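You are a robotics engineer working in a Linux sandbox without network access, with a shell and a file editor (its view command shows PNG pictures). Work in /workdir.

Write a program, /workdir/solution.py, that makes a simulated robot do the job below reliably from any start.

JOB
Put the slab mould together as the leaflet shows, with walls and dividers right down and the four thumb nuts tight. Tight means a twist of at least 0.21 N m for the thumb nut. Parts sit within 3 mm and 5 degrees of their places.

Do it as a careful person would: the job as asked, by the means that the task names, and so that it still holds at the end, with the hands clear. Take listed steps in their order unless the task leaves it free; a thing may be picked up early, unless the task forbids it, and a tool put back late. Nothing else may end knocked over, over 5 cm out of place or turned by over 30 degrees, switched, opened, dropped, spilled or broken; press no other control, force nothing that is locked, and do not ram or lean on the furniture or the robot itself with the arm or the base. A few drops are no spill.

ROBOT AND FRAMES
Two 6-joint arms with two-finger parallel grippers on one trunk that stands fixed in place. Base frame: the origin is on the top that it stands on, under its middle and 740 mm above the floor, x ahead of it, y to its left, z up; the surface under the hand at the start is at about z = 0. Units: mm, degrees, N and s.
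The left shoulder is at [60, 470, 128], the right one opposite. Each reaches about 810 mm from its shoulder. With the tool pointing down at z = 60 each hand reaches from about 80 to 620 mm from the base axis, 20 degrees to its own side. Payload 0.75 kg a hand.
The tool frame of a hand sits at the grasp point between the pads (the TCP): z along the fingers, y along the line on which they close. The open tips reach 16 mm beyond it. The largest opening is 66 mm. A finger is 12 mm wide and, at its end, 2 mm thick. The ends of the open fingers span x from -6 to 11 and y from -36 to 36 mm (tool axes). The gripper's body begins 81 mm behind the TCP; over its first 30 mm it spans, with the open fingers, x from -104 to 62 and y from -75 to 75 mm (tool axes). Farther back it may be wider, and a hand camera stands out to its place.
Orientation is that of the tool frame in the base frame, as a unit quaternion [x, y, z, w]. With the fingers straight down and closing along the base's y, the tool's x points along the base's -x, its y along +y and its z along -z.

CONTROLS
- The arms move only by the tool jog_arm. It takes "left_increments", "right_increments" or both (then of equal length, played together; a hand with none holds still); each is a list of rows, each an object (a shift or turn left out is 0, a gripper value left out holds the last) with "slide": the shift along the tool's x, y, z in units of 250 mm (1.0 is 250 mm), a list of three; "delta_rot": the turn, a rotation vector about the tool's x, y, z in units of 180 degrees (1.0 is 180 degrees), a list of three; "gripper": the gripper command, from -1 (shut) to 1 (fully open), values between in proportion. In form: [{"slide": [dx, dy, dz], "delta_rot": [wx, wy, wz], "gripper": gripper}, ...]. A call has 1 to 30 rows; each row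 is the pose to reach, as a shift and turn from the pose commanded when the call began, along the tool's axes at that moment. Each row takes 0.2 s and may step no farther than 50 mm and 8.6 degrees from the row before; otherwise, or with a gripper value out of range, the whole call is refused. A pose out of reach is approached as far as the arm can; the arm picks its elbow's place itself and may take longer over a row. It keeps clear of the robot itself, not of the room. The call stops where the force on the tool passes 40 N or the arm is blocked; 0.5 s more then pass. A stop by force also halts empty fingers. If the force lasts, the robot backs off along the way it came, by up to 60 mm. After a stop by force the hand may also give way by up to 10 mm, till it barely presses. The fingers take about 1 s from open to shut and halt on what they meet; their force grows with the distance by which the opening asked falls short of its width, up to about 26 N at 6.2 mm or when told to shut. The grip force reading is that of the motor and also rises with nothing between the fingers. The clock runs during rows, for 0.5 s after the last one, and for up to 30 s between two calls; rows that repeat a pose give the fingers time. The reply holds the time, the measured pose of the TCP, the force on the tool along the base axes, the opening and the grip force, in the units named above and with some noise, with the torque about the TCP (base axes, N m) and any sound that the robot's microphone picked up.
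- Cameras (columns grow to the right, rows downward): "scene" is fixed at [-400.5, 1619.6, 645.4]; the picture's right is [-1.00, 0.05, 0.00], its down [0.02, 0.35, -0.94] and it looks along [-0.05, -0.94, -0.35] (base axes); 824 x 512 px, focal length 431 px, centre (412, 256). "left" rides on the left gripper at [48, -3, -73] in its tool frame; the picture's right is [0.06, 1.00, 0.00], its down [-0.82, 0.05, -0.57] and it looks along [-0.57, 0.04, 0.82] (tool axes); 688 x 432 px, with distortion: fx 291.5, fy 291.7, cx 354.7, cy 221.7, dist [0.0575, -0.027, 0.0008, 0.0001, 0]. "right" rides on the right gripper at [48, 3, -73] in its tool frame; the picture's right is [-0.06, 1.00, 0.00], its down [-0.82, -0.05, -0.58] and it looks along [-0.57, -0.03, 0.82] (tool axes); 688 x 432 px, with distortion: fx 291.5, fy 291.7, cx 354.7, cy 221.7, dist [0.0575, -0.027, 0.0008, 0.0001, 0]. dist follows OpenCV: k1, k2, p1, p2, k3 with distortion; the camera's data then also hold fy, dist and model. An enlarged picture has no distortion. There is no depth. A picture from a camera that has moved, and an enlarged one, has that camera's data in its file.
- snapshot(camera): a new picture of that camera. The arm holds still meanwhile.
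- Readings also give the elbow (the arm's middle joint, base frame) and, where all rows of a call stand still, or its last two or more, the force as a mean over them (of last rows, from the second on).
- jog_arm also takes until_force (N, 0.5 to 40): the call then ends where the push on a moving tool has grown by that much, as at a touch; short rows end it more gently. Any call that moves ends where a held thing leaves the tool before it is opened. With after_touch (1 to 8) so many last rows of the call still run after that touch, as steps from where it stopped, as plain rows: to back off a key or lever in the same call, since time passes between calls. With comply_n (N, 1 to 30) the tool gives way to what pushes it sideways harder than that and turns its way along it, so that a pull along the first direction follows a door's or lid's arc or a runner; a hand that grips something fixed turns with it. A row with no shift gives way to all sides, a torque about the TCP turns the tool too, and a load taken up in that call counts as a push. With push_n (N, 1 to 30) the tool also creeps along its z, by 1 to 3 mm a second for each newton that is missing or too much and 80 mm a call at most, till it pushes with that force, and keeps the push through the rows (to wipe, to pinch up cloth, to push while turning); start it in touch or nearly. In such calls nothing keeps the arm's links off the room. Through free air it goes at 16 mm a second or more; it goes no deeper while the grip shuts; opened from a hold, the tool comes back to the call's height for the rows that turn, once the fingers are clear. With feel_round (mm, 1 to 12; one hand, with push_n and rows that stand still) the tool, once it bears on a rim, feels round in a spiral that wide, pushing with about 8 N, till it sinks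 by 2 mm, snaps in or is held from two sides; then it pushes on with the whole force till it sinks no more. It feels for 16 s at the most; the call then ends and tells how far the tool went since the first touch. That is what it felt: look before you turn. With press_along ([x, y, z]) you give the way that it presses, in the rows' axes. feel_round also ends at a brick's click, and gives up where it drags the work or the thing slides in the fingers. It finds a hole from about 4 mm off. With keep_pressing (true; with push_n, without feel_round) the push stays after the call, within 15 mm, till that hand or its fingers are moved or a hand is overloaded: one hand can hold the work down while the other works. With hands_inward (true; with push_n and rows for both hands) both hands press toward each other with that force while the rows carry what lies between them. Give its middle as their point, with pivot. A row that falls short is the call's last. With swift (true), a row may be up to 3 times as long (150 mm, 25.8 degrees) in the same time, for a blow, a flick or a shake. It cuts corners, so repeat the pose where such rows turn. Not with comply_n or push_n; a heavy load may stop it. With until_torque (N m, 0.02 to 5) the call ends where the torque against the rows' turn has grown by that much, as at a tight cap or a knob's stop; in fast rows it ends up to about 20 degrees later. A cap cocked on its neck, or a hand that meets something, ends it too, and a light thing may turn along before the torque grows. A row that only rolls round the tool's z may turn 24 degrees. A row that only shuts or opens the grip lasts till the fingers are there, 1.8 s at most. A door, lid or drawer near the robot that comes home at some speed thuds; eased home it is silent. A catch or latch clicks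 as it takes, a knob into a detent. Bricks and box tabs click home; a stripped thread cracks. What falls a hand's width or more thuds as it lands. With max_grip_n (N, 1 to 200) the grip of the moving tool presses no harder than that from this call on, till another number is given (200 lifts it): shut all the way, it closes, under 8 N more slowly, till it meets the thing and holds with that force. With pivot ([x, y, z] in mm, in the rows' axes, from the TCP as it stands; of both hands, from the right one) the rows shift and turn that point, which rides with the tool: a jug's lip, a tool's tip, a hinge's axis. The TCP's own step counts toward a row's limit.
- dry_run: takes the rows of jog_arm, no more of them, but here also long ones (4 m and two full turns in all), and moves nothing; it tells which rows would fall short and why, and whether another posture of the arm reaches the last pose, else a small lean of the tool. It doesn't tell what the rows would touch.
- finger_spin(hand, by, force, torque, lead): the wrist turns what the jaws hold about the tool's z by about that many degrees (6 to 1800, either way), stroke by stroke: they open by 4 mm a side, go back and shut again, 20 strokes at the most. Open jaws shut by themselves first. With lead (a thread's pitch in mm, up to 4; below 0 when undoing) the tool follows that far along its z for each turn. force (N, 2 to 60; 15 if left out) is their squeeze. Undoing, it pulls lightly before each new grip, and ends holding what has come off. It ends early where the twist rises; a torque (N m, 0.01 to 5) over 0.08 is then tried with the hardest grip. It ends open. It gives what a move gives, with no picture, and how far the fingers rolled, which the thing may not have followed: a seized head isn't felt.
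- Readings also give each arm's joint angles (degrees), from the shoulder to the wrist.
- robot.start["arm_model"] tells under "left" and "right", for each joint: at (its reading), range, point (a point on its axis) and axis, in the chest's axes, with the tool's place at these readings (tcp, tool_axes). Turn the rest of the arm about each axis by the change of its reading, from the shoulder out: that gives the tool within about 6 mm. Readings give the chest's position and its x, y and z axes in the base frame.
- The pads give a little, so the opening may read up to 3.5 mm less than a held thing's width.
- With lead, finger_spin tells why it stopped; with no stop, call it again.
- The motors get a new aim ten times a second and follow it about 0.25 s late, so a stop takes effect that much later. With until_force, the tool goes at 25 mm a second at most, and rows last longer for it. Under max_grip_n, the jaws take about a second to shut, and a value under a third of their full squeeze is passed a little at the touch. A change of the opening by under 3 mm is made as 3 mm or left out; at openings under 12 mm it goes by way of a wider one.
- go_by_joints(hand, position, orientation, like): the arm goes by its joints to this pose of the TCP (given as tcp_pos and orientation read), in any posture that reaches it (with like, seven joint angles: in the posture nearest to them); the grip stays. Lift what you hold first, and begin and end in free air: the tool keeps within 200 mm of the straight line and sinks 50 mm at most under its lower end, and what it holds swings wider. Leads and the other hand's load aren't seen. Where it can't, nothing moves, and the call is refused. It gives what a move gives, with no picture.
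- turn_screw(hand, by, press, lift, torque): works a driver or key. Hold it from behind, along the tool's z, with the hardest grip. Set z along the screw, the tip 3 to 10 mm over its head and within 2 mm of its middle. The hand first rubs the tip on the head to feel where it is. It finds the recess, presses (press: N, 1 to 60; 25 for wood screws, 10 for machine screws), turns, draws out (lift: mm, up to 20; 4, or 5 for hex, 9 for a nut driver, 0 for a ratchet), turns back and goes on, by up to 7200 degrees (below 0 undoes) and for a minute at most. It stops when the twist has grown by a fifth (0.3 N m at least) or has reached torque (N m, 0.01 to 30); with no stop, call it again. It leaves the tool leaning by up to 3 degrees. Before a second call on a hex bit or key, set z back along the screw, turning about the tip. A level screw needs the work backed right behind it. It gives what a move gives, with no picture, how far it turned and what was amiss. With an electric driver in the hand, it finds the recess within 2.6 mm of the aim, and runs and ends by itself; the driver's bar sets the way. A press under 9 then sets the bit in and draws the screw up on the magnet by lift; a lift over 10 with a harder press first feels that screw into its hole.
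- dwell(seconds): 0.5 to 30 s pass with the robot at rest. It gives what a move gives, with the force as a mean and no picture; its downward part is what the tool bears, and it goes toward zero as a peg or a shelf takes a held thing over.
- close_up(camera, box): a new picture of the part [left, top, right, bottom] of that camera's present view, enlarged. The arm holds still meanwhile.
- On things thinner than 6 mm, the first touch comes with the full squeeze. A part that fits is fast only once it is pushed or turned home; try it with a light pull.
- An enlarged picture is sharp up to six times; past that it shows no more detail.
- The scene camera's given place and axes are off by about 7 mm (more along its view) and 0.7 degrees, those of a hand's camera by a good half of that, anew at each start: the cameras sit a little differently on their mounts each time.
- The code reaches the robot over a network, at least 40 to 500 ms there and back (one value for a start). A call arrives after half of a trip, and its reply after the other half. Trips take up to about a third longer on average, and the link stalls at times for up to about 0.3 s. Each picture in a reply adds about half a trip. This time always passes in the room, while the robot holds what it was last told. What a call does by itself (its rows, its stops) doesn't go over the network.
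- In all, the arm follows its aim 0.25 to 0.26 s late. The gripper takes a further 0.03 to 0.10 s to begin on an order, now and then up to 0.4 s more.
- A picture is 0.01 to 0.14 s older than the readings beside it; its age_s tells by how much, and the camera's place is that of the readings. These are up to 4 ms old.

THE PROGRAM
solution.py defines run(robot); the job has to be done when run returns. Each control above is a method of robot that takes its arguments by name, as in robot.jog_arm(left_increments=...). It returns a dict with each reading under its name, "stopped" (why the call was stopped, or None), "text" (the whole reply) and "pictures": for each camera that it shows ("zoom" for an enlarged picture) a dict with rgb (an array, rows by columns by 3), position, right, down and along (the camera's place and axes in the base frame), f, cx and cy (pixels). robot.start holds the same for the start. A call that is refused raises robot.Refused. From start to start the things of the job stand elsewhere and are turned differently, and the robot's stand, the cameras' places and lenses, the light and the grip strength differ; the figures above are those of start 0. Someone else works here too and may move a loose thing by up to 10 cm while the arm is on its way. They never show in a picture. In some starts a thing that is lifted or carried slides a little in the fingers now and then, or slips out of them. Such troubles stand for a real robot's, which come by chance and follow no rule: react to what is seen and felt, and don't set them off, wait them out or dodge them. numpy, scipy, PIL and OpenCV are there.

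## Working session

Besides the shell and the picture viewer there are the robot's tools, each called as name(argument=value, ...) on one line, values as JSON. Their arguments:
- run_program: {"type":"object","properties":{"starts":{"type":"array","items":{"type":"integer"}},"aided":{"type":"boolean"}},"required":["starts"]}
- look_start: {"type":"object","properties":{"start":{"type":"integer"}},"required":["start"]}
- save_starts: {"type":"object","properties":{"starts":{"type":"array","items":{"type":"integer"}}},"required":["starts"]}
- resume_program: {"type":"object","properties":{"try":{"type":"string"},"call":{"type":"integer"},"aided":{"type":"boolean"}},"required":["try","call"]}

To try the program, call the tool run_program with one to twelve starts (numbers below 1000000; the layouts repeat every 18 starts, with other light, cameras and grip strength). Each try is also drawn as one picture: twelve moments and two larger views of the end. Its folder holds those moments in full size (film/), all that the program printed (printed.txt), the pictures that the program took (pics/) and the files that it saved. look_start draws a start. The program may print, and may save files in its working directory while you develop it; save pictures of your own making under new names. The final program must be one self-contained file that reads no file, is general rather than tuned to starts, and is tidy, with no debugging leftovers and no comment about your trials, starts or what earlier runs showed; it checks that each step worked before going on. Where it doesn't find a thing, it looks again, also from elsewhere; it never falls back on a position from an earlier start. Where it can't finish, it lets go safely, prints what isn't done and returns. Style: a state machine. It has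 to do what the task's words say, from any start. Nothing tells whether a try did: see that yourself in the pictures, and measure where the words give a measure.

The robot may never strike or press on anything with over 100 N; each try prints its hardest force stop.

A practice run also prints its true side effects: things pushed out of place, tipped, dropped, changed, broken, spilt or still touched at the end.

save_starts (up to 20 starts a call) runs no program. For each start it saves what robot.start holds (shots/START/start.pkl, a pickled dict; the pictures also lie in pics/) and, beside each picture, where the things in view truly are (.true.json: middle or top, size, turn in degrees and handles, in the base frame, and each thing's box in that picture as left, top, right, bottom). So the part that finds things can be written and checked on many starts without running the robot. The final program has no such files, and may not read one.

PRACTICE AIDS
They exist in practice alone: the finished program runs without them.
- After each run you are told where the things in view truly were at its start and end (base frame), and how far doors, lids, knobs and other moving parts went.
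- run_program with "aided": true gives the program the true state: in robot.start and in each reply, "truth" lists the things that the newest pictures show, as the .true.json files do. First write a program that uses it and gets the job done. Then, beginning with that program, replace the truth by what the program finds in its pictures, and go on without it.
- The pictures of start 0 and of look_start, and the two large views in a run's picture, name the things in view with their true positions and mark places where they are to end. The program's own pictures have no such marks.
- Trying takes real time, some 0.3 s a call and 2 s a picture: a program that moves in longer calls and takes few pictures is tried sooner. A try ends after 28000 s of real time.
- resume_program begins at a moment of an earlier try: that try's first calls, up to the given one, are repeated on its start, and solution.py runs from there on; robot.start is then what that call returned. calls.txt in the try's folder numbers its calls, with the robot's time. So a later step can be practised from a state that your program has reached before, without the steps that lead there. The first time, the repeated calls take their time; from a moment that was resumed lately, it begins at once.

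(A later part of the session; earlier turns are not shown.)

View /workdir/v/end035.png

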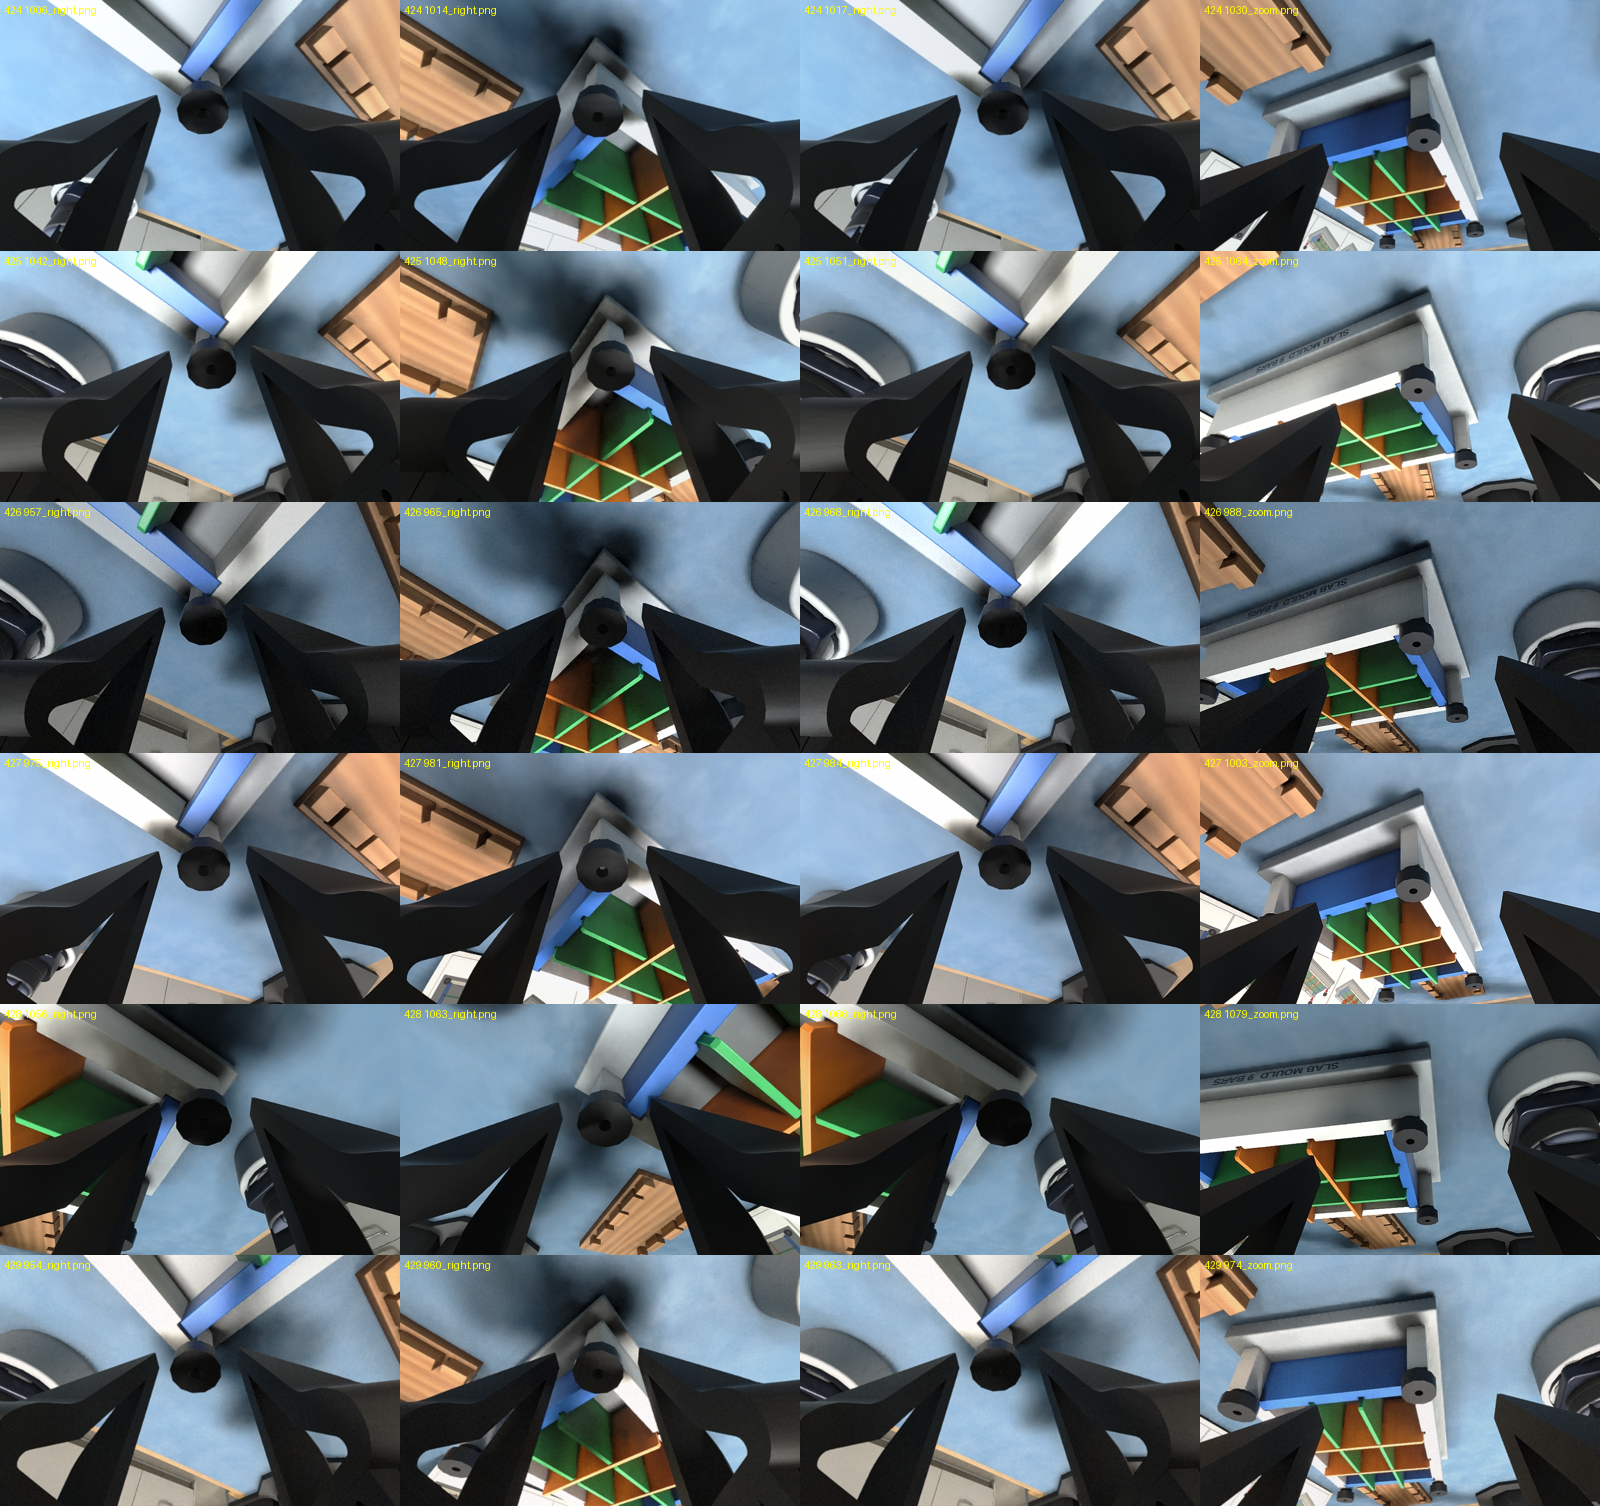

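```bash
cd /workdir && md5sum solution.py runs/035_start424/solution.py && grep -n -i -E "0\.26|0\.33|TIGHT" solution.py | head -20
```

```text
babb315c2148ec68555d34814eaf666a  solution.py
babb315c2148ec68555d34814eaf666a  runs/035_start424/solution.py
2284:TWIST_WANTED, TWIST_NEEDED = 0.33, 0.26
2367:    def tighten(self):
2628:        return self.tighten_nut if stiff or self.placement.turned > 2300 else self.regrip_nut
2632:            raise Trouble("the nut does not get tight")
2636:    def tighten_nut(self):
2639:        self.placement.tighten()
2643:        """A nut is done if it was felt to be tight and is seen to be down; else the hand goes back to it."""
2665:            print("The mould is together and its four nuts are tight.")
```

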